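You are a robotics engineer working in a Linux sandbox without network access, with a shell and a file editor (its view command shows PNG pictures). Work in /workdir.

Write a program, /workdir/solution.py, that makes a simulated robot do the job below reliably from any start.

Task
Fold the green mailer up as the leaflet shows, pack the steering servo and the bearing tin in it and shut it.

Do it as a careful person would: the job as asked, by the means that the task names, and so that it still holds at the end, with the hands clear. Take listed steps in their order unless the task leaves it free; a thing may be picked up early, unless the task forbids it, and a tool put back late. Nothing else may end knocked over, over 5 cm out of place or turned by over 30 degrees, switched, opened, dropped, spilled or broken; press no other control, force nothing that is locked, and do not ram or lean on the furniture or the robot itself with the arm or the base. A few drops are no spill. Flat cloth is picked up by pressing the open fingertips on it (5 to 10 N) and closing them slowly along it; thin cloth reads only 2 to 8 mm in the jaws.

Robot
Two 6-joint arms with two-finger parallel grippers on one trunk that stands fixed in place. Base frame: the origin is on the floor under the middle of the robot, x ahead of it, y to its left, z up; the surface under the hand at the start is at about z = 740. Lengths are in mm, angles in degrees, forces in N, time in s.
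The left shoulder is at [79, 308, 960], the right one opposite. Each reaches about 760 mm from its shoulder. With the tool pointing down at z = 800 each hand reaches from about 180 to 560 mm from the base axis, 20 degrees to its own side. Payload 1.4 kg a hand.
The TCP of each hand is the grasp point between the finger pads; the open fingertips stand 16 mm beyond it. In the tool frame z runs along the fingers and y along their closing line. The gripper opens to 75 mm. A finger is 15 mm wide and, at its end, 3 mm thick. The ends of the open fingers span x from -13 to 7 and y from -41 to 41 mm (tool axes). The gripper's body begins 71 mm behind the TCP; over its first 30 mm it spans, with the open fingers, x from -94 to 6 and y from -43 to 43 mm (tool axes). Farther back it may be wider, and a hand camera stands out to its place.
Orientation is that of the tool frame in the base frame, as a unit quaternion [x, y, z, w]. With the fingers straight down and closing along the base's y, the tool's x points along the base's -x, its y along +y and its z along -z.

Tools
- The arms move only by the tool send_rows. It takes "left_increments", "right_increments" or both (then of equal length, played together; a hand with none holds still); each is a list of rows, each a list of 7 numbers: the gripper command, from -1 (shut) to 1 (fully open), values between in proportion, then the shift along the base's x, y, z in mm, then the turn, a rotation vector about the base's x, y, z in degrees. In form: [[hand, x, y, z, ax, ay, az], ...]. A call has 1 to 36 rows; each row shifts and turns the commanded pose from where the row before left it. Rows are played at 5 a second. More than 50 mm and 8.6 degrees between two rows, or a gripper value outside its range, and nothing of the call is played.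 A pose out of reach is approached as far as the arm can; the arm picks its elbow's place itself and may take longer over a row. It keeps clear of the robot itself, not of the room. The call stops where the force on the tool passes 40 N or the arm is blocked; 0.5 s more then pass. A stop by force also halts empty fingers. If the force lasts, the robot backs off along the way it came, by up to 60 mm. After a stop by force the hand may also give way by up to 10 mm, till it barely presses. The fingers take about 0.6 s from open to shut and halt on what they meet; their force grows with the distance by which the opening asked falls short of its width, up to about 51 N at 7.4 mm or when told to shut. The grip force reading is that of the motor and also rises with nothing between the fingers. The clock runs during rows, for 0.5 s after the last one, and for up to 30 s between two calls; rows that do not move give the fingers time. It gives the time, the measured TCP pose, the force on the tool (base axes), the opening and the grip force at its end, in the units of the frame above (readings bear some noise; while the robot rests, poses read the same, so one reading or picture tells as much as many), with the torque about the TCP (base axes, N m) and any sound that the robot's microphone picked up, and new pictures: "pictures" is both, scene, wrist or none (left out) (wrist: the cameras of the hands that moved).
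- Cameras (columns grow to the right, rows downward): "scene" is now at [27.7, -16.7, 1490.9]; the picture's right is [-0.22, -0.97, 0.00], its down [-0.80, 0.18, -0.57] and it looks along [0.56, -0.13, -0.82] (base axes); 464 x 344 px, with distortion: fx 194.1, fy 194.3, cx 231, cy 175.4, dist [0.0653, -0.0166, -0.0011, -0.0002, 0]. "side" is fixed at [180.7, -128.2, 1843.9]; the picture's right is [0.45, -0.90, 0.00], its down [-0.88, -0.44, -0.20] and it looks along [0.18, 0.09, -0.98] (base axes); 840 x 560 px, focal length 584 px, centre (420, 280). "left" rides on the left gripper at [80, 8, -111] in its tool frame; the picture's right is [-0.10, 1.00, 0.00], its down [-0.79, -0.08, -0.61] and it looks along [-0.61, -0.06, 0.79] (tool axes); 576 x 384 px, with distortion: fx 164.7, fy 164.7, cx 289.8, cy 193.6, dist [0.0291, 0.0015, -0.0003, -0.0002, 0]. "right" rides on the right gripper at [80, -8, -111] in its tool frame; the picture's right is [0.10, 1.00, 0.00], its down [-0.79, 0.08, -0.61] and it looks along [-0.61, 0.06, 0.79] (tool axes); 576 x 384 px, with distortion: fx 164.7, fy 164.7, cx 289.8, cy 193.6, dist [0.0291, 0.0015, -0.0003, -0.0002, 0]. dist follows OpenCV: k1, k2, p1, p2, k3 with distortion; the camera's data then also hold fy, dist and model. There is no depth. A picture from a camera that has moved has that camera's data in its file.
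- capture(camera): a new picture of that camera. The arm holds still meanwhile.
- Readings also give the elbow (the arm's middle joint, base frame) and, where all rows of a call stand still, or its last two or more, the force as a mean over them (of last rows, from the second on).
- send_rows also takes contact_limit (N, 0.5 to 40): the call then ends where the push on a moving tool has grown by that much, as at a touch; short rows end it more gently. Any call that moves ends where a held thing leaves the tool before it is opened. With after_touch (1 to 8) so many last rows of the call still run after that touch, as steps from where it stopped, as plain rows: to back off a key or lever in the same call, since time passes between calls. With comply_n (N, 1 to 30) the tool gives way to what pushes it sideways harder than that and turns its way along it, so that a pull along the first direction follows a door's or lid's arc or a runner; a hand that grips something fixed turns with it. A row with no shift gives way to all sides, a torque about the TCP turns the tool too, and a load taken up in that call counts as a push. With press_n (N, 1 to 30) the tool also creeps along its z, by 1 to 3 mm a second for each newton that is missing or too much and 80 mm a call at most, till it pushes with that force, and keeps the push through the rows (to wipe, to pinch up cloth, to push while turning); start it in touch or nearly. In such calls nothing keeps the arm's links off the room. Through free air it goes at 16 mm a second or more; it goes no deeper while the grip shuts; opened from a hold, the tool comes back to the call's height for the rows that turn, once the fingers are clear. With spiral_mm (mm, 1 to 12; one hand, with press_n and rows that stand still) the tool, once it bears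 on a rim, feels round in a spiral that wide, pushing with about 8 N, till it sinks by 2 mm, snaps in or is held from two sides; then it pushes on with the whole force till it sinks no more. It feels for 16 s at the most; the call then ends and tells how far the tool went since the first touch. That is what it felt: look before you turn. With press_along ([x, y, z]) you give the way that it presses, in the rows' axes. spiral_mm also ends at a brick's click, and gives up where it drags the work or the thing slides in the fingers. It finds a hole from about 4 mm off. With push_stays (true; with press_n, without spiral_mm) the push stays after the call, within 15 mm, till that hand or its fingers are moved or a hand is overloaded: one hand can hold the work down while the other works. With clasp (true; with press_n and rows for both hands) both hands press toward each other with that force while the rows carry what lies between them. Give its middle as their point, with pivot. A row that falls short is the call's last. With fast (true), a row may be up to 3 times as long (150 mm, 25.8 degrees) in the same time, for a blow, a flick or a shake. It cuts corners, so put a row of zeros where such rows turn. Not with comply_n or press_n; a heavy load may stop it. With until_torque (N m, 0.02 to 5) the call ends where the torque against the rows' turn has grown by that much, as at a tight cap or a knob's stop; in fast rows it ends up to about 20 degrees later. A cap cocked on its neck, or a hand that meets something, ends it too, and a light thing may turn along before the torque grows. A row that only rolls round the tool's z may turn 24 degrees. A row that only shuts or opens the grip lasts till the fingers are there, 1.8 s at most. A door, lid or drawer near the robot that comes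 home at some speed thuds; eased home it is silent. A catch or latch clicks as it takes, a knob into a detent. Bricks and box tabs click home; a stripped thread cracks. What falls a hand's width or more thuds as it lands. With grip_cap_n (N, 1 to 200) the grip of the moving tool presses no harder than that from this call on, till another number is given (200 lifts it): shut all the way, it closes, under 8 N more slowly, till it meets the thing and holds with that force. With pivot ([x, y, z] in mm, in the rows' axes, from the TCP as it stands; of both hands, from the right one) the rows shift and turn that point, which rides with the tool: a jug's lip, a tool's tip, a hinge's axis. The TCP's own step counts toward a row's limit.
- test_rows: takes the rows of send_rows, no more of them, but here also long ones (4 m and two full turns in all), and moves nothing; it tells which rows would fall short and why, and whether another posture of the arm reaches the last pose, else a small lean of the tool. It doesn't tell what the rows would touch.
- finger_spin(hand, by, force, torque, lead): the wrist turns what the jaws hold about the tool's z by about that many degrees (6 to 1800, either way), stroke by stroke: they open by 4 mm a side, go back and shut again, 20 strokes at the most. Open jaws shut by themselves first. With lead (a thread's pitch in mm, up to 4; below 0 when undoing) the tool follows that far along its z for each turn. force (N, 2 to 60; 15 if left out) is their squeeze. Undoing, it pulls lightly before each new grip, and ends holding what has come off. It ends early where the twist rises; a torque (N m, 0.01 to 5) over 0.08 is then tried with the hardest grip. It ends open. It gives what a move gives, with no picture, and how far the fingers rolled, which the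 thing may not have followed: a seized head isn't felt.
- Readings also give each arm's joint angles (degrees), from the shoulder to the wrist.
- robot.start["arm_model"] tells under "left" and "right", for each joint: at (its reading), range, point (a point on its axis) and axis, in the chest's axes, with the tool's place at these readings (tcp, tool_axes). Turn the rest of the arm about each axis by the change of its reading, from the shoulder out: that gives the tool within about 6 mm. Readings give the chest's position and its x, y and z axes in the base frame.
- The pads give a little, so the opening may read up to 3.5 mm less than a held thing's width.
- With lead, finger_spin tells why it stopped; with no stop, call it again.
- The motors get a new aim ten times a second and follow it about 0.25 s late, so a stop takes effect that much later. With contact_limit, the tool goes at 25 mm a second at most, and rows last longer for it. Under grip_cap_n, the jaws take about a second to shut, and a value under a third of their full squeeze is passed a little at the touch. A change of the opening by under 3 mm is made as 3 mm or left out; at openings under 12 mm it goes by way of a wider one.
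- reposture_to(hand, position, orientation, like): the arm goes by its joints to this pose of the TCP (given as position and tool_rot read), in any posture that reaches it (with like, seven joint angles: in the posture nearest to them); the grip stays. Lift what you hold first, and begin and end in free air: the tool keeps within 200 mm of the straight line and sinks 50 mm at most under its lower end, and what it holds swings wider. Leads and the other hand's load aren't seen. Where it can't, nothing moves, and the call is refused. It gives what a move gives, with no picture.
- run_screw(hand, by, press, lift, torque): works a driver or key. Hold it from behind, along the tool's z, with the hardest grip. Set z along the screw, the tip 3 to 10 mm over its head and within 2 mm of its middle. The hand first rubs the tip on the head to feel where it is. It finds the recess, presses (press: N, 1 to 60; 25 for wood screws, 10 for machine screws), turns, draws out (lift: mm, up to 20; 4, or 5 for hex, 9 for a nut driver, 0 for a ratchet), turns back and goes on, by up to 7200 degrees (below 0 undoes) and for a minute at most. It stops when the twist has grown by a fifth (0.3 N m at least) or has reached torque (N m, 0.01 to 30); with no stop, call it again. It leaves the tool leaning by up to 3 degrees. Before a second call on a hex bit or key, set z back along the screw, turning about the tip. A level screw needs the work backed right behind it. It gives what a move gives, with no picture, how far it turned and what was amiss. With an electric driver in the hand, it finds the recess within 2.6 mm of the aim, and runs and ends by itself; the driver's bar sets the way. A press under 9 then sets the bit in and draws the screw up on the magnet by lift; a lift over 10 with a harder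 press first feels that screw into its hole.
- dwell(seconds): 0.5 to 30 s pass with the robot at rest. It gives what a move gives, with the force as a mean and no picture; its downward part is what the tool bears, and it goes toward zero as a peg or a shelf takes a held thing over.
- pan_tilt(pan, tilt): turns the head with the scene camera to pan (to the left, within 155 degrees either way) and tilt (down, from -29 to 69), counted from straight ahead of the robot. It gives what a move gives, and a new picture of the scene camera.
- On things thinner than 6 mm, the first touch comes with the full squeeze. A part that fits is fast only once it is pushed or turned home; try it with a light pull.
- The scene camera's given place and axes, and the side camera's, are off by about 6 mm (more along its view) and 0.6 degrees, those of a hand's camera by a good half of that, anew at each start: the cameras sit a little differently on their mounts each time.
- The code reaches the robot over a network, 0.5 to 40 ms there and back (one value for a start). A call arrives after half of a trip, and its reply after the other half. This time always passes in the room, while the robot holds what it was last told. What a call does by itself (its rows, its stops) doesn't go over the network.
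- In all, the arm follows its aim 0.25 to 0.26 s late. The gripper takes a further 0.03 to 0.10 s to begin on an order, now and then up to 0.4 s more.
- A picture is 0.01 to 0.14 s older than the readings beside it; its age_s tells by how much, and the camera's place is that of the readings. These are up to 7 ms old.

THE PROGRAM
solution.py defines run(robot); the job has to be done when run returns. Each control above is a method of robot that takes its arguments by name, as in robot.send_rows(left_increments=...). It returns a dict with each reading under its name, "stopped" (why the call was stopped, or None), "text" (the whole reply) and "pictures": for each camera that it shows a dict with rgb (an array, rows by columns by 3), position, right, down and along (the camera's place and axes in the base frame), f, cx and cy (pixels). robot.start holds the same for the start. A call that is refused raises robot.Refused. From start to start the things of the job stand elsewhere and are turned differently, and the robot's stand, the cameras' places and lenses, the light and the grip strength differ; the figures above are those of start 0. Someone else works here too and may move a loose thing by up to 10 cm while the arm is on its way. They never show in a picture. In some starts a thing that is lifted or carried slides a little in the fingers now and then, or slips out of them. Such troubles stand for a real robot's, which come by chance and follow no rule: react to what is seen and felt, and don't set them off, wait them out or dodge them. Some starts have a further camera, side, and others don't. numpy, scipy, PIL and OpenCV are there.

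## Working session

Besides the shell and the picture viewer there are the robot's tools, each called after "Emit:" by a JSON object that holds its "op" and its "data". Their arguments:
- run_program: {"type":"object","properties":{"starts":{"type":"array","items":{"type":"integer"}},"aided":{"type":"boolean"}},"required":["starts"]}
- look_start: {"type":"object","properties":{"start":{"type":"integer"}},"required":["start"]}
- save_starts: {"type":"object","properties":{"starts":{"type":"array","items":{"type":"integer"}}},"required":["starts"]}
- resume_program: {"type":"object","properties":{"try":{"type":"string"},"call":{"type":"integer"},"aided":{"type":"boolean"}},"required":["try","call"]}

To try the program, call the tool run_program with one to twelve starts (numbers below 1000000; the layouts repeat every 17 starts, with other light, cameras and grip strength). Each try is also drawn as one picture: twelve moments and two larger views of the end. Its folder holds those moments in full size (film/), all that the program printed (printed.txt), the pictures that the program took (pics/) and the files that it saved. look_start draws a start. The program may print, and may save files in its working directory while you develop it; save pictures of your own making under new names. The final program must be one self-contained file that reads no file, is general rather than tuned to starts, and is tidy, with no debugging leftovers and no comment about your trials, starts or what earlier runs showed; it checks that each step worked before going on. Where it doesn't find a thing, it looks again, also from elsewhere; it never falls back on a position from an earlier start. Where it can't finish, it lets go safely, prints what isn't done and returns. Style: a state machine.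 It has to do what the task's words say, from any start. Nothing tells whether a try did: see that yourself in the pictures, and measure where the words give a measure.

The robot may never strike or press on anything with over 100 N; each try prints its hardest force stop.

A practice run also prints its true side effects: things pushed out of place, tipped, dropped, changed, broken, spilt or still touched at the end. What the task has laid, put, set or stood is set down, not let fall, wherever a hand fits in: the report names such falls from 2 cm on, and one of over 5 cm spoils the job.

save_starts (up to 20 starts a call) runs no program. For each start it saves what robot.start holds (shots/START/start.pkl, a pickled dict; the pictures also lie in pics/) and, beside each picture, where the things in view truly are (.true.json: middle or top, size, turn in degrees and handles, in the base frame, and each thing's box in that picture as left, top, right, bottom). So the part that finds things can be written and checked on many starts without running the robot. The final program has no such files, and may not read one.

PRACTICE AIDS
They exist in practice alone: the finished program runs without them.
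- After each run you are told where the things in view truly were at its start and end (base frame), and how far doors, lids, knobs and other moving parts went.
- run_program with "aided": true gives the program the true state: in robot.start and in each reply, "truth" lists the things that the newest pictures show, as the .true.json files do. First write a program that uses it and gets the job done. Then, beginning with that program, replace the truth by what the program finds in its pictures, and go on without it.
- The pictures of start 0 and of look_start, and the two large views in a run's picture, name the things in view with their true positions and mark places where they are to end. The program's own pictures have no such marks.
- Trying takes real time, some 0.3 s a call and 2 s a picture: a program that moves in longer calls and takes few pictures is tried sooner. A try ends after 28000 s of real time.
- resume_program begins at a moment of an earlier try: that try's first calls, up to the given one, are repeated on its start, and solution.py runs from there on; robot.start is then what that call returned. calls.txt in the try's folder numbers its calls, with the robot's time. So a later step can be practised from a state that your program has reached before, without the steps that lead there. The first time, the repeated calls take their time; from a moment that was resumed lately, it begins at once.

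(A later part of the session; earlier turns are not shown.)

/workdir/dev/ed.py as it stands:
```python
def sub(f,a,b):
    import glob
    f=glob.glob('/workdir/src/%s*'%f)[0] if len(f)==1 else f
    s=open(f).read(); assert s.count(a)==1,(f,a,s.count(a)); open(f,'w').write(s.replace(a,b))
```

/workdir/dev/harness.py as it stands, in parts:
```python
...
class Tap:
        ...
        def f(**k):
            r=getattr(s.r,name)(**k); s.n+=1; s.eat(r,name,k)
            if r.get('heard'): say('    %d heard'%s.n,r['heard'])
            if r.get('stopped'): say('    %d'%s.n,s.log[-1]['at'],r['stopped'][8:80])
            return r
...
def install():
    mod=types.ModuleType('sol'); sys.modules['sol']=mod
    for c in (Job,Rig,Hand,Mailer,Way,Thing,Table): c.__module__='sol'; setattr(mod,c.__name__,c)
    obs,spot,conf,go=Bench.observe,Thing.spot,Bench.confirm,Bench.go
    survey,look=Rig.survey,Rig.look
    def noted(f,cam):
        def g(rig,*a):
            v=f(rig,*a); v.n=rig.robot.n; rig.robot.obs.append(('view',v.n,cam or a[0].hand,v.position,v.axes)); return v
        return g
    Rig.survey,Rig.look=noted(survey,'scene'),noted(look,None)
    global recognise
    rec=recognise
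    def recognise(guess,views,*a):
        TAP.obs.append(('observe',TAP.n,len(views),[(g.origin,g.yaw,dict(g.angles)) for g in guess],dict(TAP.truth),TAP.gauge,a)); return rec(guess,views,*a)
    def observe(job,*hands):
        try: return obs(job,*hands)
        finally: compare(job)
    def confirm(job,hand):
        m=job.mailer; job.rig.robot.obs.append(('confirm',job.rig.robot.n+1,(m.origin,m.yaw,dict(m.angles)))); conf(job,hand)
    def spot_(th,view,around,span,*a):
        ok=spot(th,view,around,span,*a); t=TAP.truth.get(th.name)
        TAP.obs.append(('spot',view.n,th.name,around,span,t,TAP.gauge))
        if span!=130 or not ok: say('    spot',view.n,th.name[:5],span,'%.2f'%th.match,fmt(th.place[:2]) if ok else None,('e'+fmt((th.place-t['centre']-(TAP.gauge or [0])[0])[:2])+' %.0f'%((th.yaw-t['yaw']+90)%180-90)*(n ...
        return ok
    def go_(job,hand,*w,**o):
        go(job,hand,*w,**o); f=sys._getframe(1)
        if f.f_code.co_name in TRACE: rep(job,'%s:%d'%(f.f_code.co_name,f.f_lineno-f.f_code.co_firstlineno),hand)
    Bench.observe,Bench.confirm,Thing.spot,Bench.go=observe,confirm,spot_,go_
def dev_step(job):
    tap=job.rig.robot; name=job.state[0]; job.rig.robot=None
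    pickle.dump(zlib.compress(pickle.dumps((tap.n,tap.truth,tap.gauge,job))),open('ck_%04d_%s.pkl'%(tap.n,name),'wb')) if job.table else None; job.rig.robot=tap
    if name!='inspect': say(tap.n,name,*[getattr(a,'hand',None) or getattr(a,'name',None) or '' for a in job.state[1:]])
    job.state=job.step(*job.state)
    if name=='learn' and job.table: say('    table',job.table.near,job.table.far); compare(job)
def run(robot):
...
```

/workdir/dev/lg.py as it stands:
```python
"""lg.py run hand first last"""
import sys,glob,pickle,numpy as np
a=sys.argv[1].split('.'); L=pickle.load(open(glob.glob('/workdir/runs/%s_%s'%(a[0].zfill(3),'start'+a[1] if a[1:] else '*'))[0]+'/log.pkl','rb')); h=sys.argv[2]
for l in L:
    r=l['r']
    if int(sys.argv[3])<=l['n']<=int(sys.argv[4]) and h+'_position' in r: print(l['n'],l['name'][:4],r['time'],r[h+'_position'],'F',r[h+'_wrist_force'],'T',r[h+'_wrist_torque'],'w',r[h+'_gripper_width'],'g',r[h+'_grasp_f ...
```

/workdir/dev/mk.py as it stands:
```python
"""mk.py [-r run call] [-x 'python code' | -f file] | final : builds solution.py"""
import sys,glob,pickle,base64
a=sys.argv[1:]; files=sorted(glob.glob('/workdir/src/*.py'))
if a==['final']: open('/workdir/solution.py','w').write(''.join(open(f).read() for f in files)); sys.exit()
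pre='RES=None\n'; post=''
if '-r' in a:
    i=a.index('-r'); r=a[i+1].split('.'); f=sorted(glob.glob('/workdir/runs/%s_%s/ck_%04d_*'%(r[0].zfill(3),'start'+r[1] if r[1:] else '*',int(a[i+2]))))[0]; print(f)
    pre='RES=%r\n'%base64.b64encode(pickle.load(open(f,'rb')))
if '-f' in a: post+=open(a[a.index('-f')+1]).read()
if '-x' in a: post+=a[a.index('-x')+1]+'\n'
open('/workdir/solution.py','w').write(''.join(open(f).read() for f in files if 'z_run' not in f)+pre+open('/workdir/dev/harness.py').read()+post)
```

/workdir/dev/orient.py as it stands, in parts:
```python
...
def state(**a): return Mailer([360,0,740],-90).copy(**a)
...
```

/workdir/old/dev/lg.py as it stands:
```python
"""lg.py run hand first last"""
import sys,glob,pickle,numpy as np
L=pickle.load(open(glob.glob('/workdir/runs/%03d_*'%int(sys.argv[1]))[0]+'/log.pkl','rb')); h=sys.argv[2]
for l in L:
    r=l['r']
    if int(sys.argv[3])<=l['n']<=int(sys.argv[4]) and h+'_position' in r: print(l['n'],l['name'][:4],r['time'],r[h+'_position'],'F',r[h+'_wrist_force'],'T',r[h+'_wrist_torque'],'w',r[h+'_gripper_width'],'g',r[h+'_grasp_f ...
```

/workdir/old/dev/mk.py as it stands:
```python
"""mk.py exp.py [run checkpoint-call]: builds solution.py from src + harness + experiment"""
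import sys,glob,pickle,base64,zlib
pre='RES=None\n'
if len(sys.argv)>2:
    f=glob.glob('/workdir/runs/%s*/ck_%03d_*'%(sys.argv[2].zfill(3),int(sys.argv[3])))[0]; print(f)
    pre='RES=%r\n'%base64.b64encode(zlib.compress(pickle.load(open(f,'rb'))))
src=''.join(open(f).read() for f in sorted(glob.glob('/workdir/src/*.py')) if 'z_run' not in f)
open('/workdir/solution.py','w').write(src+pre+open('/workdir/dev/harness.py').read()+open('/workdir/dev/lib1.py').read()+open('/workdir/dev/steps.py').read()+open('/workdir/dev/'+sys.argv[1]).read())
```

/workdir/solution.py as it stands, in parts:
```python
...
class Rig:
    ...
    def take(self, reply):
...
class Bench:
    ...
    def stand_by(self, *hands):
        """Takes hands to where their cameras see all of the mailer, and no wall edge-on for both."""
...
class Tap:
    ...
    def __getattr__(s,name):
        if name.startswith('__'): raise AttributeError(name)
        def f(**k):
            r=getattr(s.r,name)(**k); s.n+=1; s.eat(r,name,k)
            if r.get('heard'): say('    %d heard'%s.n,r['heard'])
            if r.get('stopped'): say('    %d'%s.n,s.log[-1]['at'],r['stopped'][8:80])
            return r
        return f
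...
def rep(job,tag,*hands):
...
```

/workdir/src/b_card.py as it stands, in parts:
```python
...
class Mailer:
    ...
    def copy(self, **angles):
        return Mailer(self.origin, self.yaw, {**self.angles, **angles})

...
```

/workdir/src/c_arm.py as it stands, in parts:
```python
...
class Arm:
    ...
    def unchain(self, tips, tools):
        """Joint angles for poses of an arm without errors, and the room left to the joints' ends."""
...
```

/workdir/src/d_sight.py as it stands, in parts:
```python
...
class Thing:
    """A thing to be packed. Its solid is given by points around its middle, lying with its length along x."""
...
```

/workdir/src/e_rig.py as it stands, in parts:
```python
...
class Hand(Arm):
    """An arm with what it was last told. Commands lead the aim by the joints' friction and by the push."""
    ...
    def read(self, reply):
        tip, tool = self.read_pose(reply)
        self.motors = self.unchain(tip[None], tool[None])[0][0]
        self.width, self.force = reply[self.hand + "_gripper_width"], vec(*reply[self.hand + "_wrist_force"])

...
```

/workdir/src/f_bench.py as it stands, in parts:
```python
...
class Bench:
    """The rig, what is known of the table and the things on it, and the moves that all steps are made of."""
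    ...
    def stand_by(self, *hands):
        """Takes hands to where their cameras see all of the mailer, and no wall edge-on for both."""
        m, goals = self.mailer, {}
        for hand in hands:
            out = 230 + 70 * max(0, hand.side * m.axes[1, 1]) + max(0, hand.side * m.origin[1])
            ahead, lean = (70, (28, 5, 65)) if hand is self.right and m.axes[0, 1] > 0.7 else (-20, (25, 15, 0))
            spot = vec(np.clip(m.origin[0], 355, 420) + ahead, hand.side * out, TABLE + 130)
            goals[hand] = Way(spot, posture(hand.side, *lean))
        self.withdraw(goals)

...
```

View /workdir/tmp/a.png

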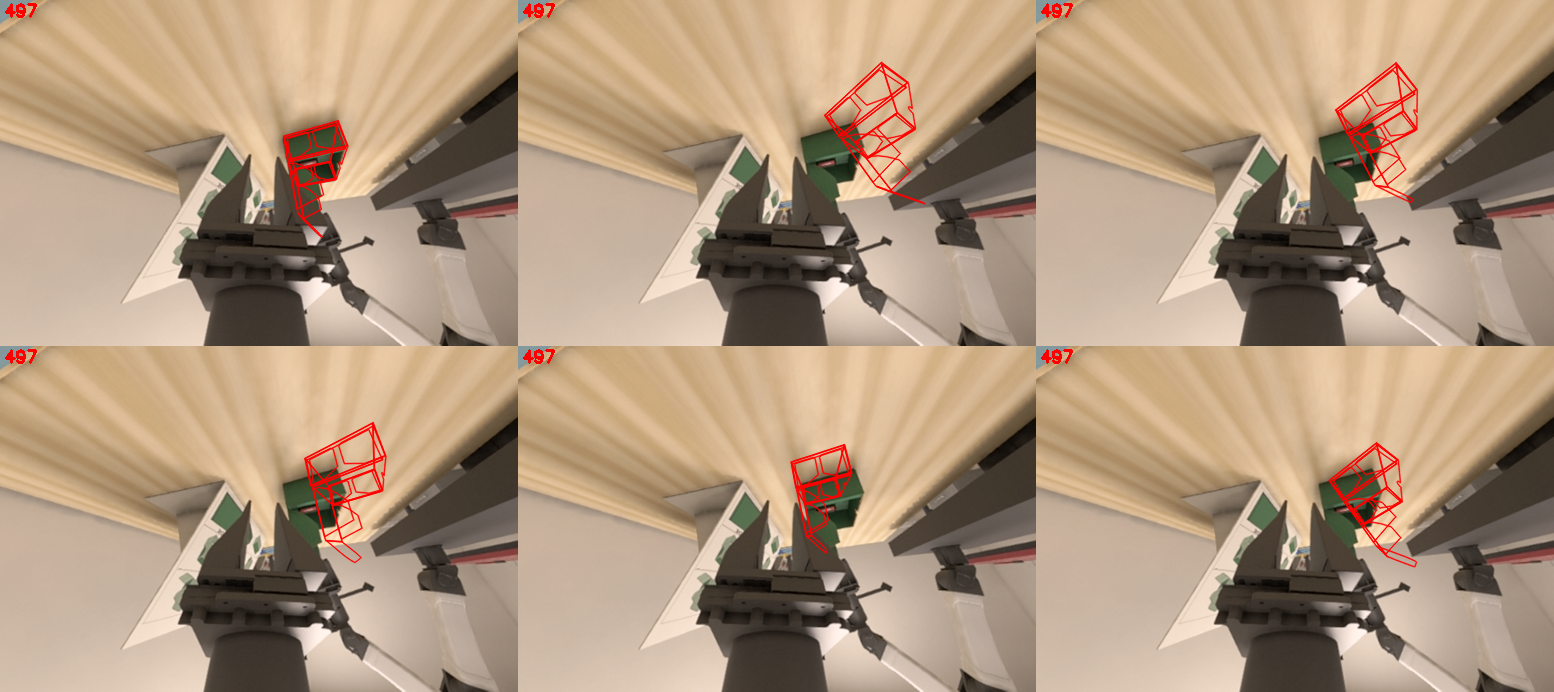

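```bash
cd /workdir && exec 2>&1; python3 - <<'E'
exec(open('/workdir/dev/ed.py').read())
sub('f','(70, (28, 5, 65))','(80, (35, 12, 42))')
E
python3 dev/lg.py 62.0 right 129 138 | cut -c1-150; echo; python3 dev/lg.py 62.5 right 145 153| cut -c1-150; echo;  python3 dev/lg.py 62.3 left 130 138| cut -c1-150; echo; python3 dev/lg.py 62.0 right 238 250| cut -c1-150;  python3 dev/lg.py 62.0 left 243 250| cut -c1-150; echo;  python3 dev/lg.py 62.3 right 223 232| cut -c1-150;  python3 dev/lg.py 62.3 left 225 232| cut -c1-150
```

```text
129 send 222.0 [290.2, 97.3, 771.0] F [0.8, -0.1, 2.7] T [-0.05, -0.02, 0.06] w 70.3 g 0.0 {} 
130 send 222.7 [288.7, 95.4, 768.7] F [0.2, 1.0, 1.1] T [-0.06, 0.0, 0.06] w 70.3 g 0.1 {} 
131 send 223.7 [298.6, 95.0, 770.8] F [-4.1, -4.7, 1.4] T [0.04, 0.06, -0.04] w 70.3 g 0.1 {} 
132 send 224.6 [289.5, 91.1, 768.1] F [0.5, -1.6, 1.9] T [0.08, -0.02, -0.03] w 70.3 g 0.0 {} 
133 send 225.6 [290.0, 95.3, 767.7] F [2.5, 2.6, -1.0] T [-0.08, -0.03, 0.04] w 70.3 g 0.1 {} 
134 send 226.7 [291.7, 87.5, 767.8] F [0.6, -0.1, 0.1] T [0.03, 0.01, -0.01] w 70.3 g 0.1 {} 
135 send 228.3 [294.7, 90.5, 760.4] F [-4.7, -5.3, 9.2] T [0.19, -0.05, 0.05] w 69.9 g 0.1 {} 
136 send 230.8 [292.1, 88.5, 757.4] F [1.1, 8.6, 19.9] T [-0.77, 0.1, 0.06] w 61.6 g 3.8 {} 
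137 send 234.5 [295.2, 74.0, 783.2] F [1.8, -0.6, 2.8] T [-0.29, -0.04, 0.05] w 55.1 g 5.9 {} stopped in row 14 (right hand): the force on the t
138 send 236.3 [293.4, 76.6, 787.1] F [0.4, 0.9, 2.6] T [-0.03, -0.01, 0.02] w 68.8 g 0.1 {} 

145 send 256.0 [302.8, 106.5, 774.6] F [0.9, 0.8, 1.2] T [-0.06, -0.04, 0.03] w 70.0 g 0.1 {} 
146 send 256.7 [301.8, 105.2, 772.3] F [1.2, 0.7, 0.9] T [-0.02, -0.03, 0.04] w 70.0 g 0.2 {} 
147 send 257.7 [307.0, 96.1, 770.4] F [-4.7, -5.6, 1.9] T [0.07, 0.04, -0.05] w 70.0 g 0.1 {} 
148 send 258.6 [306.8, 104.5, 771.2] F [-4.3, -6.2, 0.2] T [-0.09, -0.03, 0.02] w 70.0 g 0.1 {} 
149 send 259.6 [304.0, 100.2, 770.5] F [0.5, -0.2, 1.8] T [0.02, -0.01, 0.02] w 70.0 g 0.0 {} 
150 send 261.1 [305.5, 102.1, 760.3] F [-1.2, -2.0, 8.8] T [0.23, 0.08, 0.05] w 70.0 g 0.0 {} 
151 send 263.7 [305.1, 97.3, 757.0] F [0.9, 8.4, 20.0] T [-0.66, 0.09, 0.05] w 62.6 g 4.9 {} 
152 send 267.2 [304.4, 71.2, 772.9] F [0.4, 7.9, 15.2] T [-0.09, 0.1, -0.07] w 44.8 g 0.0 {} 
153 send 269.2 [311.3, 82.3, 848.6] F [0.3, -0.1, -1.5] T [0.05, 0.0, 0.03] w 72.1 g 0.0 {} 

130 send 219.4 [313.3, -92.7, 769.7] F [-0.7, -0.6, 1.0] T [0.05, -0.03, 0.0] w 70.3 g 0.2 {} 
131 send 220.2 [312.1, -91.3, 767.8] F [0.7, 0.0, 1.5] T [0.04, -0.04, -0.03] w 70.3 g 0.1 {} 
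132 send 221.1 [320.2, -83.6, 768.6] F [-1.4, 2.8, 0.7] T [-0.03, 0.06, 0.04] w 70.3 g 0.1 {} 
133 send 222.1 [318.9, -91.6, 772.2] F [-2.0, 3.7, -1.2] T [-0.01, 0.08, -0.01] w 70.3 g 0.1 {} 
134 send 223.0 [315.2, -90.3, 768.3] F [3.2, -4.5, -1.8] T [0.05, -0.02, -0.06] w 70.3 g 0.1 {} 
135 send 224.0 [311.3, -83.1, 764.9] F [3.7, -3.1, -2.1] T [-0.01, 0.03, 0.07] w 70.3 g 0.1 {} 
136 send 225.5 [315.8, -88.5, 758.6] F [1.4, -2.0, 9.8] T [0.39, 0.05, -0.02] w 70.3 g 0.1 {} 
137 send 228.1 [315.9, -82.7, 755.4] F [2.0, -9.3, 19.9] T [0.7, 0.04, -0.02] w 65.1 g 2.6 {} 
138 send 231.4 [316.8, -60.9, 773.3] F [3.3, -4.8, 19.1] T [0.15, -0.08, 0.06] w 57.0 g 0.0 {} 

238 send 440.2 [323.9, -118.4, 845.7] F [2.9, -1.1, -1.4] T [0.05, -0.02, 0.07] w 0.0 g 36.9 {} 
240 send 442.1 [321.1, -119.1, 766.9] F [-1.4, -0.6, 2.2] T [0.05, 0.08, 0.03] w 0.0 g 36.9 {} 
241 send 442.8 [322.6, -118.9, 767.3] F [-0.1, -0.3, 1.1] T [0.05, 0.02, 0.06] w 0.0 g 37.1 {} 
242 send 443.8 [321.5, -118.0, 768.6] F [1.5, -0.8, -2.3] T [0.05, 0.0, 0.04] w 0.0 g 36.4 {} 
243 send 446.0 [319.6, -118.6, 757.6] F [0.6, -3.4, 22.3] T [0.09, 0.17, 0.13] w 0.0 g 37.1 {} 
244 send 449.5 [319.6, -118.6, 757.6] F [0.5, -3.2, 21.8] T [0.1, 0.15, 0.02] w 0.0 g 37.1 {} 
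245 send 457.4 [319.6, -118.4, 757.6] F [0.9, -3.6, 22.0] T [0.18, 0.19, -0.04] w 0.0 g 36.9 {} 
246 send 458.7 [319.6, -118.4, 757.6] F [0.6, -3.3, 22.3] T [0.14, 0.14, 0.01] w 0.0 g 36.3 {} 
247 dwel 479.3 [319.5, -118.3, 757.6] F [-0.1, -2.5, 22.1] T [0.1, 0.15, -0.01] w 0.0 g 36.8 {} 
248 send 483.2 [319.5, -118.3, 757.6] F [-0.5, -4.1, 21.8] T [0.2, 0.17, 0.04] w 0.0 g 36.8 {} 
249 send 485.4 [324.2, -117.7, 811.7] F [-0.4, 0.0, -2.0] T [-0.03, 0.05, -0.01] w 0.0 g 37.3 {} 
250 send 490.0 [429.9, -234.9, 887.9] F [0.9, -0.4, -2.4] T [0.03, 0.09, -0.03] w 0.0 g 37.1 {} 
243 send 446.0 [334.0, 239.1, 884.8] F [2.3, 1.7, 0.0] T [-0.05, 0.02, -0.01] w 0.0 g 39.5 {} 
244 send 449.5 [522.4, 187.1, 798.3] F [-7.1, -1.3, 1.6] T [0.08, -0.05, -0.04] w 0.0 g 39.7 {} 
245 send 457.4 [316.2, 69.7, 822.0] F [1.1, 1.6, 4.4] T [0.05, -0.05, 0.01] w 0.0 g 38.9 {} 
246 send 458.7 [311.0, 69.4, 813.0] F [2.2, 1.6, 5.0] T [0.02, -0.03, 0.02] w 0.0 g 38.9 {} 
247 dwel 479.3 [309.3, 69.2, 811.1] F [1.5, 2.4, 3.4] T [-0.08, -0.02, 0.02] w 0.0 g 39.4 {} 
248 send 483.2 [456.0, 202.5, 869.8] F [-4.7, -1.7, 0.9] T [-0.09, -0.03, 0.02] w 0.0 g 39.8 {} 
249 send 485.4 [451.5, 204.5, 869.7] F [-4.0, -3.2, 0.7] T [-0.04, -0.02, 0.03] w 0.0 g 39.5 {} 
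250 send 490.0 [336.4, 243.2, 884.8] F [3.8, 1.6, 0.2] T [-0.02, 0.05, -0.07] w 0.0 g 39.7 {} 

223 send 411.8 [318.8, -123.7, 761.5] F [-1.5, -0.2, 2.6] T [0.05, 0.08, 0.01] w 0.0 g 45.2 {} 
224 send 412.7 [322.4, -122.6, 763.4] F [2.2, -0.9, -2.3] T [-0.1, 0.04, -0.02] w 0.0 g 45.1 {} 
225 send 414.9 [317.8, -123.6, 751.5] F [-0.2, -2.1, 20.5] T [0.08, 0.01, -0.09] w 0.0 g 45.3 {} 
226 send 418.4 [317.8, -123.6, 751.5] F [0.1, -1.6, 19.8] T [0.12, 0.02, -0.03] w 0.0 g 44.6 {} 
227 send 426.4 [317.7, -123.5, 751.3] F [-0.7, -3.1, 20.2] T [0.09, -0.02, -0.04] w 0.0 g 44.7 {} 
228 send 427.7 [317.7, -123.5, 751.3] F [0.9, -2.0, 19.7] T [0.05, -0.02, -0.05] w 0.0 g 45.2 {} 
229 dwel 448.2 [317.6, -123.4, 751.3] F [-0.3, -1.8, 19.5] T [0.06, -0.02, -0.05] w 0.0 g 45.1 {} 
230 send 452.2 [317.6, -123.4, 751.3] F [-1.4, -4.0, 20.0] T [0.16, -0.05, -0.06] w 0.0 g 44.6 {} 
231 send 454.4 [322.3, -120.6, 809.2] F [-0.9, 0.0, -1.4] T [-0.03, -0.06, 0.02] w 0.0 g 44.4 {} 
232 send 459.0 [429.3, -239.0, 883.0] F [0.3, 0.7, -2.3] T [0.02, 0.07, -0.01] w 0.0 g 45.4 {} 
225 send 414.9 [331.7, 237.6, 885.3] F [4.2, -1.2, 0.2] T [0.06, 0.04, -0.01] w 18.1 g 0.1 {} 
226 send 418.4 [515.4, 180.7, 795.3] F [-7.9, -2.1, 2.4] T [0.08, -0.03, 0.0] w 0.0 g 45.5 {} 
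227 send 426.4 [314.9, 63.4, 825.9] F [1.8, 2.1, 3.5] T [0.01, -0.02, -0.04] w 0.0 g 45.5 {} 
228 send 427.7 [308.4, 63.3, 815.6] F [2.2, 2.5, 5.1] T [0.05, -0.01, -0.01] w 0.0 g 45.1 {} 
229 dwel 448.2 [306.5, 63.2, 813.9] F [2.2, 1.3, 4.1] T [-0.02, -0.01, 0.02] w 0.0 g 44.8 {} 
230 send 452.2 [450.6, 193.8, 871.4] F [-5.4, -1.9, 0.5] T [-0.09, -0.03, 0.05] w 0.0 g 45.7 {} 
231 send 454.4 [446.3, 195.5, 872.4] F [-4.9, -2.1, 1.1] T [-0.04, -0.01, 0.04] w 0.0 g 44.7 {} 
232 send 459.0 [332.4, 234.8, 885.7] F [3.3, 1.1, 1.0] T [-0.05, 0.03, -0.04] w 0.0 g 45.4 {} 
```

```bash
cd /workdir && exec 2>&1; ls runs/062_start0/film runs/062_start0 | head -60 | tr '\n' ' '; sed -n '236,253p' runs/062_start0/calls.txt | cut -c1-200; python3 dev/reobs.py 62.0 239 253
```

```text
runs/062_start0: calls.txt ck_0034_inspect.pkl ck_0038_clear.pkl ck_0050_inspect.pkl ck_0054_clear.pkl ck_0066_inspect.pkl ck_0070_slide.pkl ck_0080_inspect.pkl ck_0084_spin.pkl ck_0103_inspect.pkl ck_0107_spin.pkl ck_0122_inspect.pkl ck_0126_crack_front.pkl ck_0137_recover.pkl ck_0140_inspect.pkl ck_0144_slide.pkl ck_0153_inspect.pkl ck_0157_fold_front.pkl ck_0172_inspect.pkl ck_0176_crack_back.pkl ck_0195_raise_back.pkl ck_0214_inspect.pkl ck_0218_shift.pkl ck_0233_inspect.pkl ck_0237_fold_back.pkl ck_0249_inspect.pkl ck_0253_shift.pkl ck_0265_inspect.pkl ck_0269_fold_ears.pkl ck_0292_inspect.pkl ck_0296_fold_ears.pkl ck_0321_inspect.pkl ck_0325_make_side.pkl ck_0360_inspect.pkl ck_0364_make_side.pkl ck_0397_inspect.pkl ck_0401_fold_wing.pkl ck_0414_inspect.pkl ck_0418_fold_wing.pkl ck_0434_inspect.pkl ck_0438_pack.pkl ck_0458_inspect.pkl ck_0462_pack.pkl ck_0482_inspect.pkl ck_0486_crack_tuck.pkl ck_0502_inspect.pkl ck_0506_shut.pkl ck_0533_inspect.pkl film film.png log.pkl log.txt obs.pkl pics printed.txt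 solution.py  runs/062_start0/film: 00_0s.png 236 435.5 s capture
237 435.6 s capture
238 440.2 s send_rows
239 440.3 s capture
240 442.1 s send_rows
241 442.8 s send_rows
242 443.8 s send_rows
243 446.0 s send_rows
244 449.5 s send_rows
245 457.4 s send_rows
246 458.7 s send_rows
247 479.3 s dwell
248 483.2 s send_rows
249 485.4 s send_rows
250 490.0 s send_rows
251 490.0 s capture
252 490.1 s capture
253 490.1 s capture
239 confirm [2. 0. 0.] 0.0 gain 145 of 26677
253 observe 0.8s share 0.987 [ 0.6 -1.1  0. ] 0.1 score-truth 1888 front=84(+3)
```

View /workdir/tmp/a.png

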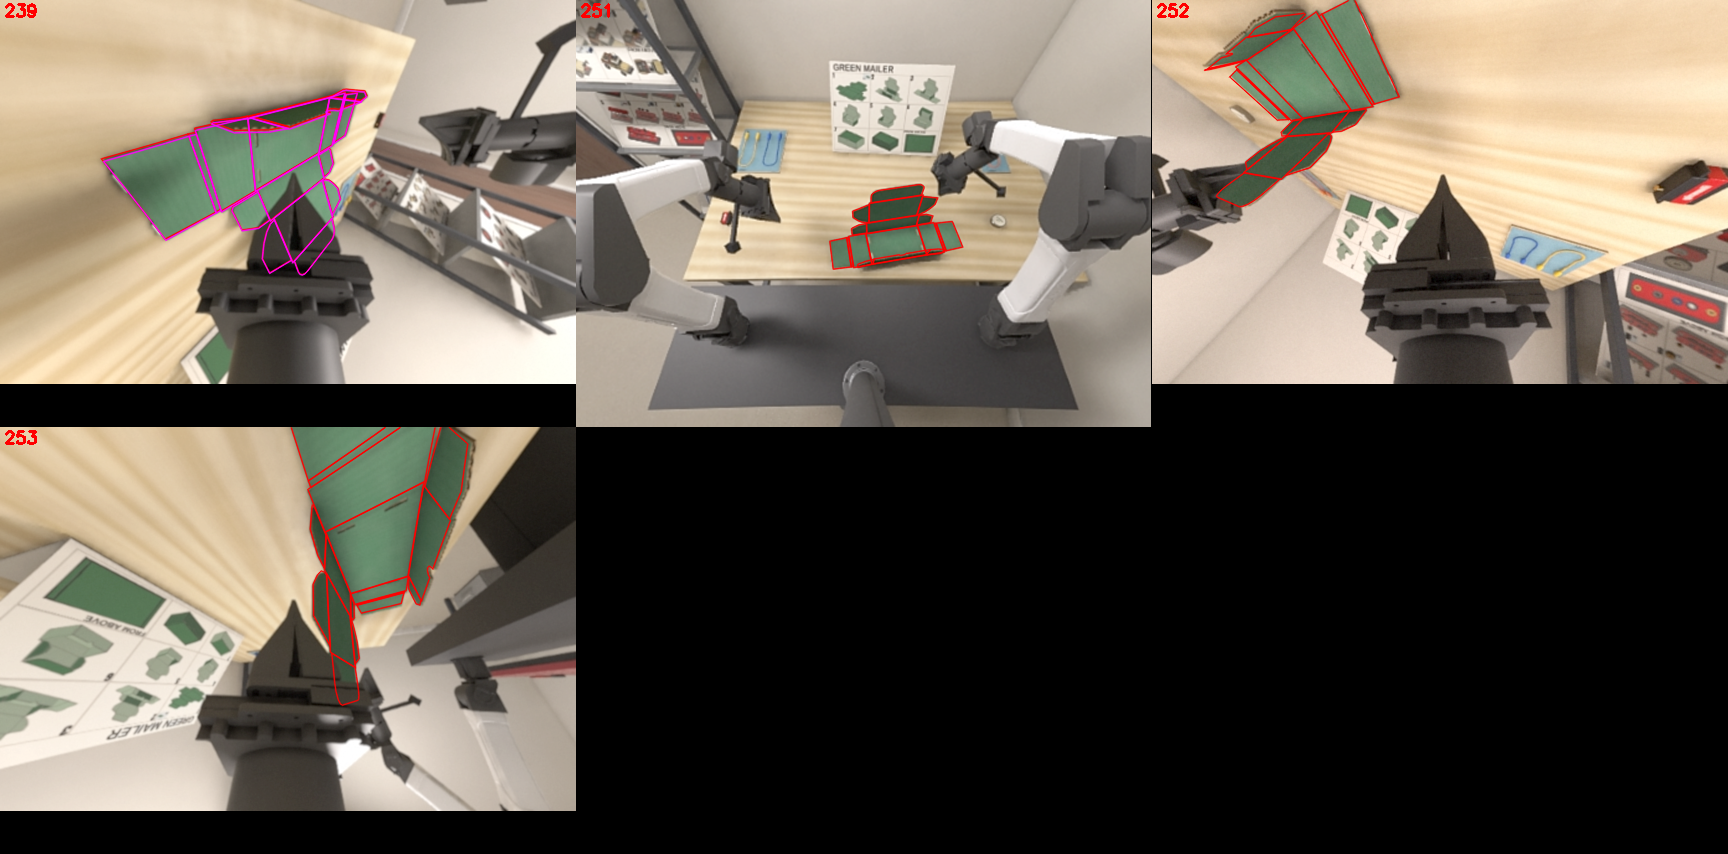

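```bash
cd /workdir && exec 2>&1; python3 - <<'E'
exec(open('/workdir/dev/ed.py').read())
sub('/workdir/dev/harness.py',"    Bench.observe,Bench.confirm,Thing.spot,Bench.go=observe,confirm,spot_,go_\n","""    Bench.observe,Bench.confirm,Thing.spot,Bench.go=observe,confirm,spot_,go_
    command,read=Hand.command,Hand.read
    def command_(h,q,*a):
        out=command(h,q,*a); c=h.unchain(out[-1][0][None],out[-1][1][None])[0][0]
        TAP.obs.append(('cmd',TAP.n+1,h.hand,h.aim.copy(),c,h.heading.copy(),h.push.copy(),sys._getframe(3).f_code.co_name,len(q))); return out
    Hand.command=command_
""")
E
cat > tmp/x.py <<'E'
def patch(job):
    job.rig.scene_camera=(*job.rig.scene_camera,np.zeros((344,464),bool))
TRACE=('fold_back','lift_off','press')
STOP=lambda job: job.state[0]=='shift'
E
python3 dev/mk.py -r 62.0 237 -f tmp/x.py
```

```text
/workdir/runs/062_start0/ck_0237_fold_back.pkl
```

Emit:
{"op": "resume_program", "data": {"try": "062_start0", "call": 237, "aided": true}}

```text
start 0: the program ran to its end; ended at 491 s after 22 calls; force stops 1, the hardest at 40 N; side effects: none; picture: runs/063_start0/film.png
truly, at the start (base frame, mm): green mailer middle [383.0, -140.0, 741.0], turned -120.0 degrees; steering servo middle [473.0, 240.0, 750.0], turned -125.0 degrees; green mailer inside top [386.0, -142.0, 743.0], turned -120.0 degrees; bearing tin middle [466.0, -376.0, 748.0], turned -86.0 degrees; green mailer right inner wall middle [290.0, -301.0, 741.0], turned to 0.0 degrees (shut 90.0, open 0.0); green mailer right wall top middle [306.0, -273.0, 741.0], turned to 0.0 degrees (shut 90.0, open 0.0); green mailer right outer wall middle [323.0, -244.0, 741.0], turned to -0.0 degrees (shut 90.0, open 0.0); green mailer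 right back ear middle [399.0, -277.0, 741.0], turned to 0.0 degrees (shut 90.0, open 0.0); yellow phase lead middle [703.0, 457.0, 750.0]; green mailer right front ear middle [256.0, -195.0, 741.0], turned to -0.0 degrees (shut 90.0, open 0.0); blue phase lead middle [704.0, 367.0, 750.0]; green mailer right lid wing middle [476.0, -310.0, 741.0], turned to 0.0 degrees (shut 90.0, open 0.0); first lead board middle [728.0, 412.0, 743.0], turned -90.0 degrees
truly, at the end (base frame, mm): green mailer middle [356.0, 6.0, 741.0], turned -90.0 degrees; steering servo middle [412.0, 462.0, 750.0], turned -179.0 degrees; green mailer inside top [360.0, 6.0, 743.0], turned -90.0 degrees; bearing tin middle [405.0, -459.0, 748.0], turned -146.0 degrees; green mailer right lid wing middle [416.0, -95.0, 853.0], turned to 0.1 degrees (shut 90.0, open 0.0); green mailer left inner wall middle [355.0, 192.0, 742.0], turned to -0.0 degrees (shut 90.0, open 0.0); green mailer left lid wing middle [415.0, 107.0, 853.0], turned to 1.7 degrees (shut 90.0, open 0.0); green mailer left wall top middle [355.0, 159.0, 742.0], turned to 0.0 degrees (shut 90.0, open 0.0); green mailer right inner wall middle [357.0, -180.0, 742.0], turned to 0.3 degrees (shut 90.0, open 0.0); green mailer right back ear middle [414.0, -105.0, 769.0], turned to -0.6 degrees (shut 90.0, open 0.0); green mailer left front ear middle [296.0, 117.0, 769.0], turned to -5.7 degrees (shut 90.0, open 0.0); green mailer right wall top middle [357.0, -147.0, 742.0], turned to 1.1 degrees (shut 90.0, open 0.0); green mailer left outer wall middle [355.0, 127.0, 742.0], turned to 0.0 degrees (shut 90.0, open 0.0); green mailer left back ear middle [413.0, 117.0, 769.0], turned to -0.8 degrees (shut 90.0, open 0.0);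 green mailer right outer wall middle [356.0, -114.0, 741.0], turned to -0.0 degrees (shut 90.0, open 0.0); green mailer right front ear middle [298.0, -105.0, 769.0], turned to -5.7 degrees (shut 90.0, open 0.0)
truly, parts that move: green mailer right inner wall turns from 90 (shut) to 0 (open) degrees: 0 at the start, -1.4 to 0.3 on the way, 0.3 at the end; green mailer right wall top turns from 90 (shut) to 0 (open) degrees: 0 at the start, -5.1 to 1.1 on the way, 1.1 at the end; green mailer right outer wall turns from 90 (shut) to 0 (open) degrees: -0 at the start, -0 to 1.1 on the way, -0 at the end; green mailer right back ear turns from 90 (shut) to 0 (open) degrees: 0 at the start, -11.3 to 0.2 on the way, -0.6 at the end; green mailer right front ear turns from 90 (shut) to 0 (open) degrees: -0 at the start, -17.5 to 0.1 on the way, -5.7 at the end; green mailer right lid wing turns from 90 (shut) to 0 (open) degrees: 0 at the start, 0 to 0.1 on the way, 0.1 at the end; green mailer back wall turns from 90 (shut) to 0 (open) degrees: -0 at the start, -0 to 83.8 on the way, 83.8 at the end; green mailer front wall turns from 90 (shut) to 0 (open) degrees: 0 at the start, 0 to 142.6 on the way, 84.9 at the end
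259 END shift
```

```bash
cd /workdir && cat runs/063*/log.txt
```

```text
237 fold_back
      241 press:5  R(114,-26,8) e(2,-1,-3) r(-0,-0,1) F(1,-2,2) w0 (356,6) -90 t0
      246 press:7  R(110,-28,5) e(-2,-3,2) r(-1,1,-0) F(3,-1,23) w0 (356,6) -90 t0
      250 fold_back:13  L(-51,-42,63) e(-1,5,-0) r(1,-0,0) F(-2,1,6) w0 lid=18 tR=1 beR=-7 beL=-2 (356,6) -90 t0
      253 fold_back:16  L(-182,99,124) e(-2,2,2) r(-0,-0,1) F(3,-6,1) w0 back=84 beR=-1 (356,6) -90 t0
      255 lift_off:2  R(112,-23,53) e(0,2,-0) r(-1,0,-0) F(1,-1,-1) w0 lid=6 (356,6) -90 t0
     (350,4) -90 e(-0,1) 0.2 
259 END shift
```

```bash
cd /workdir && exec 2>&1; cat > tmp/x.py <<'E'
def experiment(job):
    tap=job.rig.robot
    def send(**k):
        n=len(k['left_increments'])
        for i in range(0,n,3):
            r=tap.__getattr__('send_rows')(**{a:(b[i:i+3] if 'incr' in a else b) for a,b in k.items()}); job.rig.take(r); tap.capture(camera='scene'); rep(job,'w',*job.hands)
        return r
    tap.capture(camera='scene'); rep(job,'start',*job.hands)
    tap.send_rows=send
    job.stand_by(*job.hands)
E
python3 dev/mk.py -r 62.0 249 -f tmp/x.py; sed -i 's/(80, (35, 12, 42))/(70, (28, 5, 65))/' solution.py
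```

```text
/workdir/runs/062_start0/ck_0249_inspect.pkl
```

Emit:
{"op": "resume_program", "data": {"try": "062_start0", "call": 249, "aided": true}}

```text
start 0: the program ran to its end; ended at 494 s after 31 calls; force stops 0; side effects: none; picture: runs/064_start0/film.png
truly, at the start (base frame, mm): green mailer middle [383.0, -140.0, 741.0], turned -120.0 degrees; steering servo middle [473.0, 240.0, 750.0], turned -125.0 degrees; green mailer inside top [386.0, -142.0, 743.0], turned -120.0 degrees; bearing tin middle [466.0, -376.0, 748.0], turned -86.0 degrees; green mailer right inner wall middle [290.0, -301.0, 741.0], turned to 0.0 degrees (shut 90.0, open 0.0); green mailer right wall top middle [306.0, -273.0, 741.0], turned to 0.0 degrees (shut 90.0, open 0.0); green mailer right outer wall middle [323.0, -244.0, 741.0], turned to -0.0 degrees (shut 90.0, open 0.0); green mailer right back ear middle [399.0, -277.0, 741.0], turned to 0.0 degrees (shut 90.0, open 0.0); yellow phase lead middle [703.0, 457.0, 750.0]; green mailer right front ear middle [256.0, -195.0, 741.0], turned to -0.0 degrees (shut 90.0, open 0.0); blue phase lead middle [704.0, 367.0, 750.0]; green mailer right lid wing middle [476.0, -310.0, 741.0], turned to 0.0 degrees (shut 90.0, open 0.0); first lead board middle [728.0, 412.0, 743.0], turned -90.0 degrees
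truly, at the end (base frame, mm): green mailer middle [336.0, -110.0, 741.0], turned -65.0 degrees; steering servo middle [412.0, 462.0, 750.0], turned -179.0 degrees; green mailer inside top [340.0, -108.0, 743.0], turned -65.0 degrees; bearing tin middle [405.0, -459.0, 748.0], turned -146.0 degrees; green mailer right lid wing middle [447.0, -170.0, 851.0], turned to -1.3 degrees (shut 90.0, open 0.0); green mailer right back ear middle [437.0, -186.0, 769.0], turned to -0.6 degrees (shut 90.0, open 0.0); green mailer right wall top middle [400.0, -250.0, 742.0], turned to 0.3 degrees (shut 90.0, open 0.0); green mailer right inner wall middle [413.0, -279.0, 743.0], turned to 0.1 degrees (shut 90.0, open 0.0); green mailer right outer wall middle [386.0, -220.0, 742.0], turned to 0.7 degrees (shut 90.0, open 0.0); green mailer right front ear middle [328.0, -236.0, 769.0], turned to -5.7 degrees (shut 90.0, open 0.0); green mailer lid middle [405.0, -79.0, 851.0], turned to 3.2 degrees (shut 90.0, open 0.0); green mailer tuck flap middle [416.0, -74.0, 928.0], turned to 1.1 degrees (shut 90.0, open 0.0); green mailer back wall middle [391.0, -85.0, 770.0], turned to 77.3 degrees (shut 90.0, open 0.0); green mailer front wall middle [284.0, -134.0, 771.0], turned to 83.8 degrees (shut 90.0, open 0.0); green mailer left lid wing middle [362.0, 13.0, 851.0], turned to 2.9 degrees (shut 90.0, open 0.0); green mailer left inner wall middle [259.0, 59.0, 742.0], turned to 0.1 degrees (shut 90.0, open 0.0)
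truly, parts that move: green mailer right inner wall turns from 90 (shut) to 0 (open) degrees: 0 at the start, -3 to 0.2 on the way, 0.1 at the end; green mailer right wall top turns from 90 (shut) to 0 (open) degrees: 0 at the start, -3.5 to 1.5 on the way, 0.3 at the end; green mailer right outer wall turns from 90 (shut) to 0 (open) degrees: -0 at the start, -6.5 to 1.2 on the way, 0.7 at the end; green mailer right back ear turns from 90 (shut) to 0 (open) degrees: 0 at the start, -11.6 to 0.2 on the way, -0.6 at the end; green mailer right front ear turns from 90 (shut) to 0 (open) degrees: -0 at the start, -5.8 to -0 on the way, -5.7 at the end; green mailer right lid wing turns from 90 (shut) to 0 (open) degrees: 0 at the start, -1.3 to 0.1 on the way, -1.3 at the end; green mailer left inner wall turns from 90 (shut) to 0 (open) degrees: -0 at the start, -0 to 0.2 on the way, 0.1 at the end; green mailer left wall top turns from 90 (shut) to 0 (open) degrees: 0 at the start, 0 to 0.1 on the way, 0.1 at the end
      280 w  L(-230,-15,129) e(-0,2,-0) r(0,-0,0) F(-1,4,0) w0 R(234,75,129) e(2,2,-0) r(2,-1,-1) F(-0,-0,-3) w0 (336,-110) -65 t0
```

```bash
cd /workdir && cat runs/064*/log.txt | sed 's/ e([^)]*) r([^)]*)//g'
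```

```text
      252 start  L(-184,97,122) F(3,-4,1) w0 R(112,-24,53) F(-0,-0,-2) w0 (360,3) -91 t15
      256 w  L(-210,73,118) F(-2,5,-1) w0 R(149,-22,78) F(-1,-1,-3) w0 oR=-5 (360,-33) -91 t19
      260 w  L(-228,24,130) F(-2,2,0) w0 R(239,-19,94) F(-1,-3,0) w0 lid=4 oR=-6 tR=-4 iR=-3 (365,-126) -93 t21
      264 w  L(-226,-8,132) F(-1,3,-0) w0 R(235,1,104) F(0,-1,-2) w0 oR=-2 (359,-118) -78 t31
      268 w  L(-230,-15,130) F(-1,3,-1) w0 R(232,29,116) F(-0,0,-2) w0 oR=1 tR=-1 (353,-116) -64 t40
      272 w  L(-230,-15,130) F(-2,3,0) w0 R(232,52,124) F(0,-0,-3) w0 back=77 tR=0 iR=0 (336,-110) -65 t0
      276 w  L(-230,-15,130) F(-2,3,1) w0 R(234,74,129) F(0,-0,-3) w0 (336,-110) -65 t0
      280 w  L(-230,-15,129) F(-1,4,0) w0 R(234,75,129) F(-0,-0,-3) w0 (336,-110) -65 t0
```

```bash
cd /workdir && exec 2>&1; ls runs/064_start0/pics | grep png | head -8 | tr '\n' ' '; python3 - <<'E'
import cv2,glob,numpy as np
fs=sorted(glob.glob('/workdir/runs/064_start0/pics/*.png'))
fs=[f for f in fs if not f.split('/')[-1].startswith('000')]
print(fs[:6])
ims=[cv2.imread(f) for f in fs[:6]]
def z(im,x0,y0,x1,y1): return cv2.resize((255*(im[y0:y1,x0:x1]/255)**.6).astype('uint8'),(700,500),interpolation=cv2.INTER_CUBIC)
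cv2.imwrite('/workdir/tmp/a.png',np.vstack([np.hstack([z(ims[1],80,0,360,200),z(ims[2],120,60,470,310)]),np.hstack([z(ims[4],80,0,360,200),z(ims[5],120,60,470,310)])]))
E
```

```text
292_scene.png 293_left.png 294_right.png 296_scene.png 297_left.png 298_right.png 300_scene.png 301_left.png ['/workdir/runs/064_start0/pics/292_scene.png', '/workdir/runs/064_start0/pics/293_left.png', '/workdir/runs/064_start0/pics/294_right.png', '/workdir/runs/064_start0/pics/296_scene.png', '/workdir/runs/064_start0/pics/297_left.png', '/workdir/runs/064_start0/pics/298_right.png']
```

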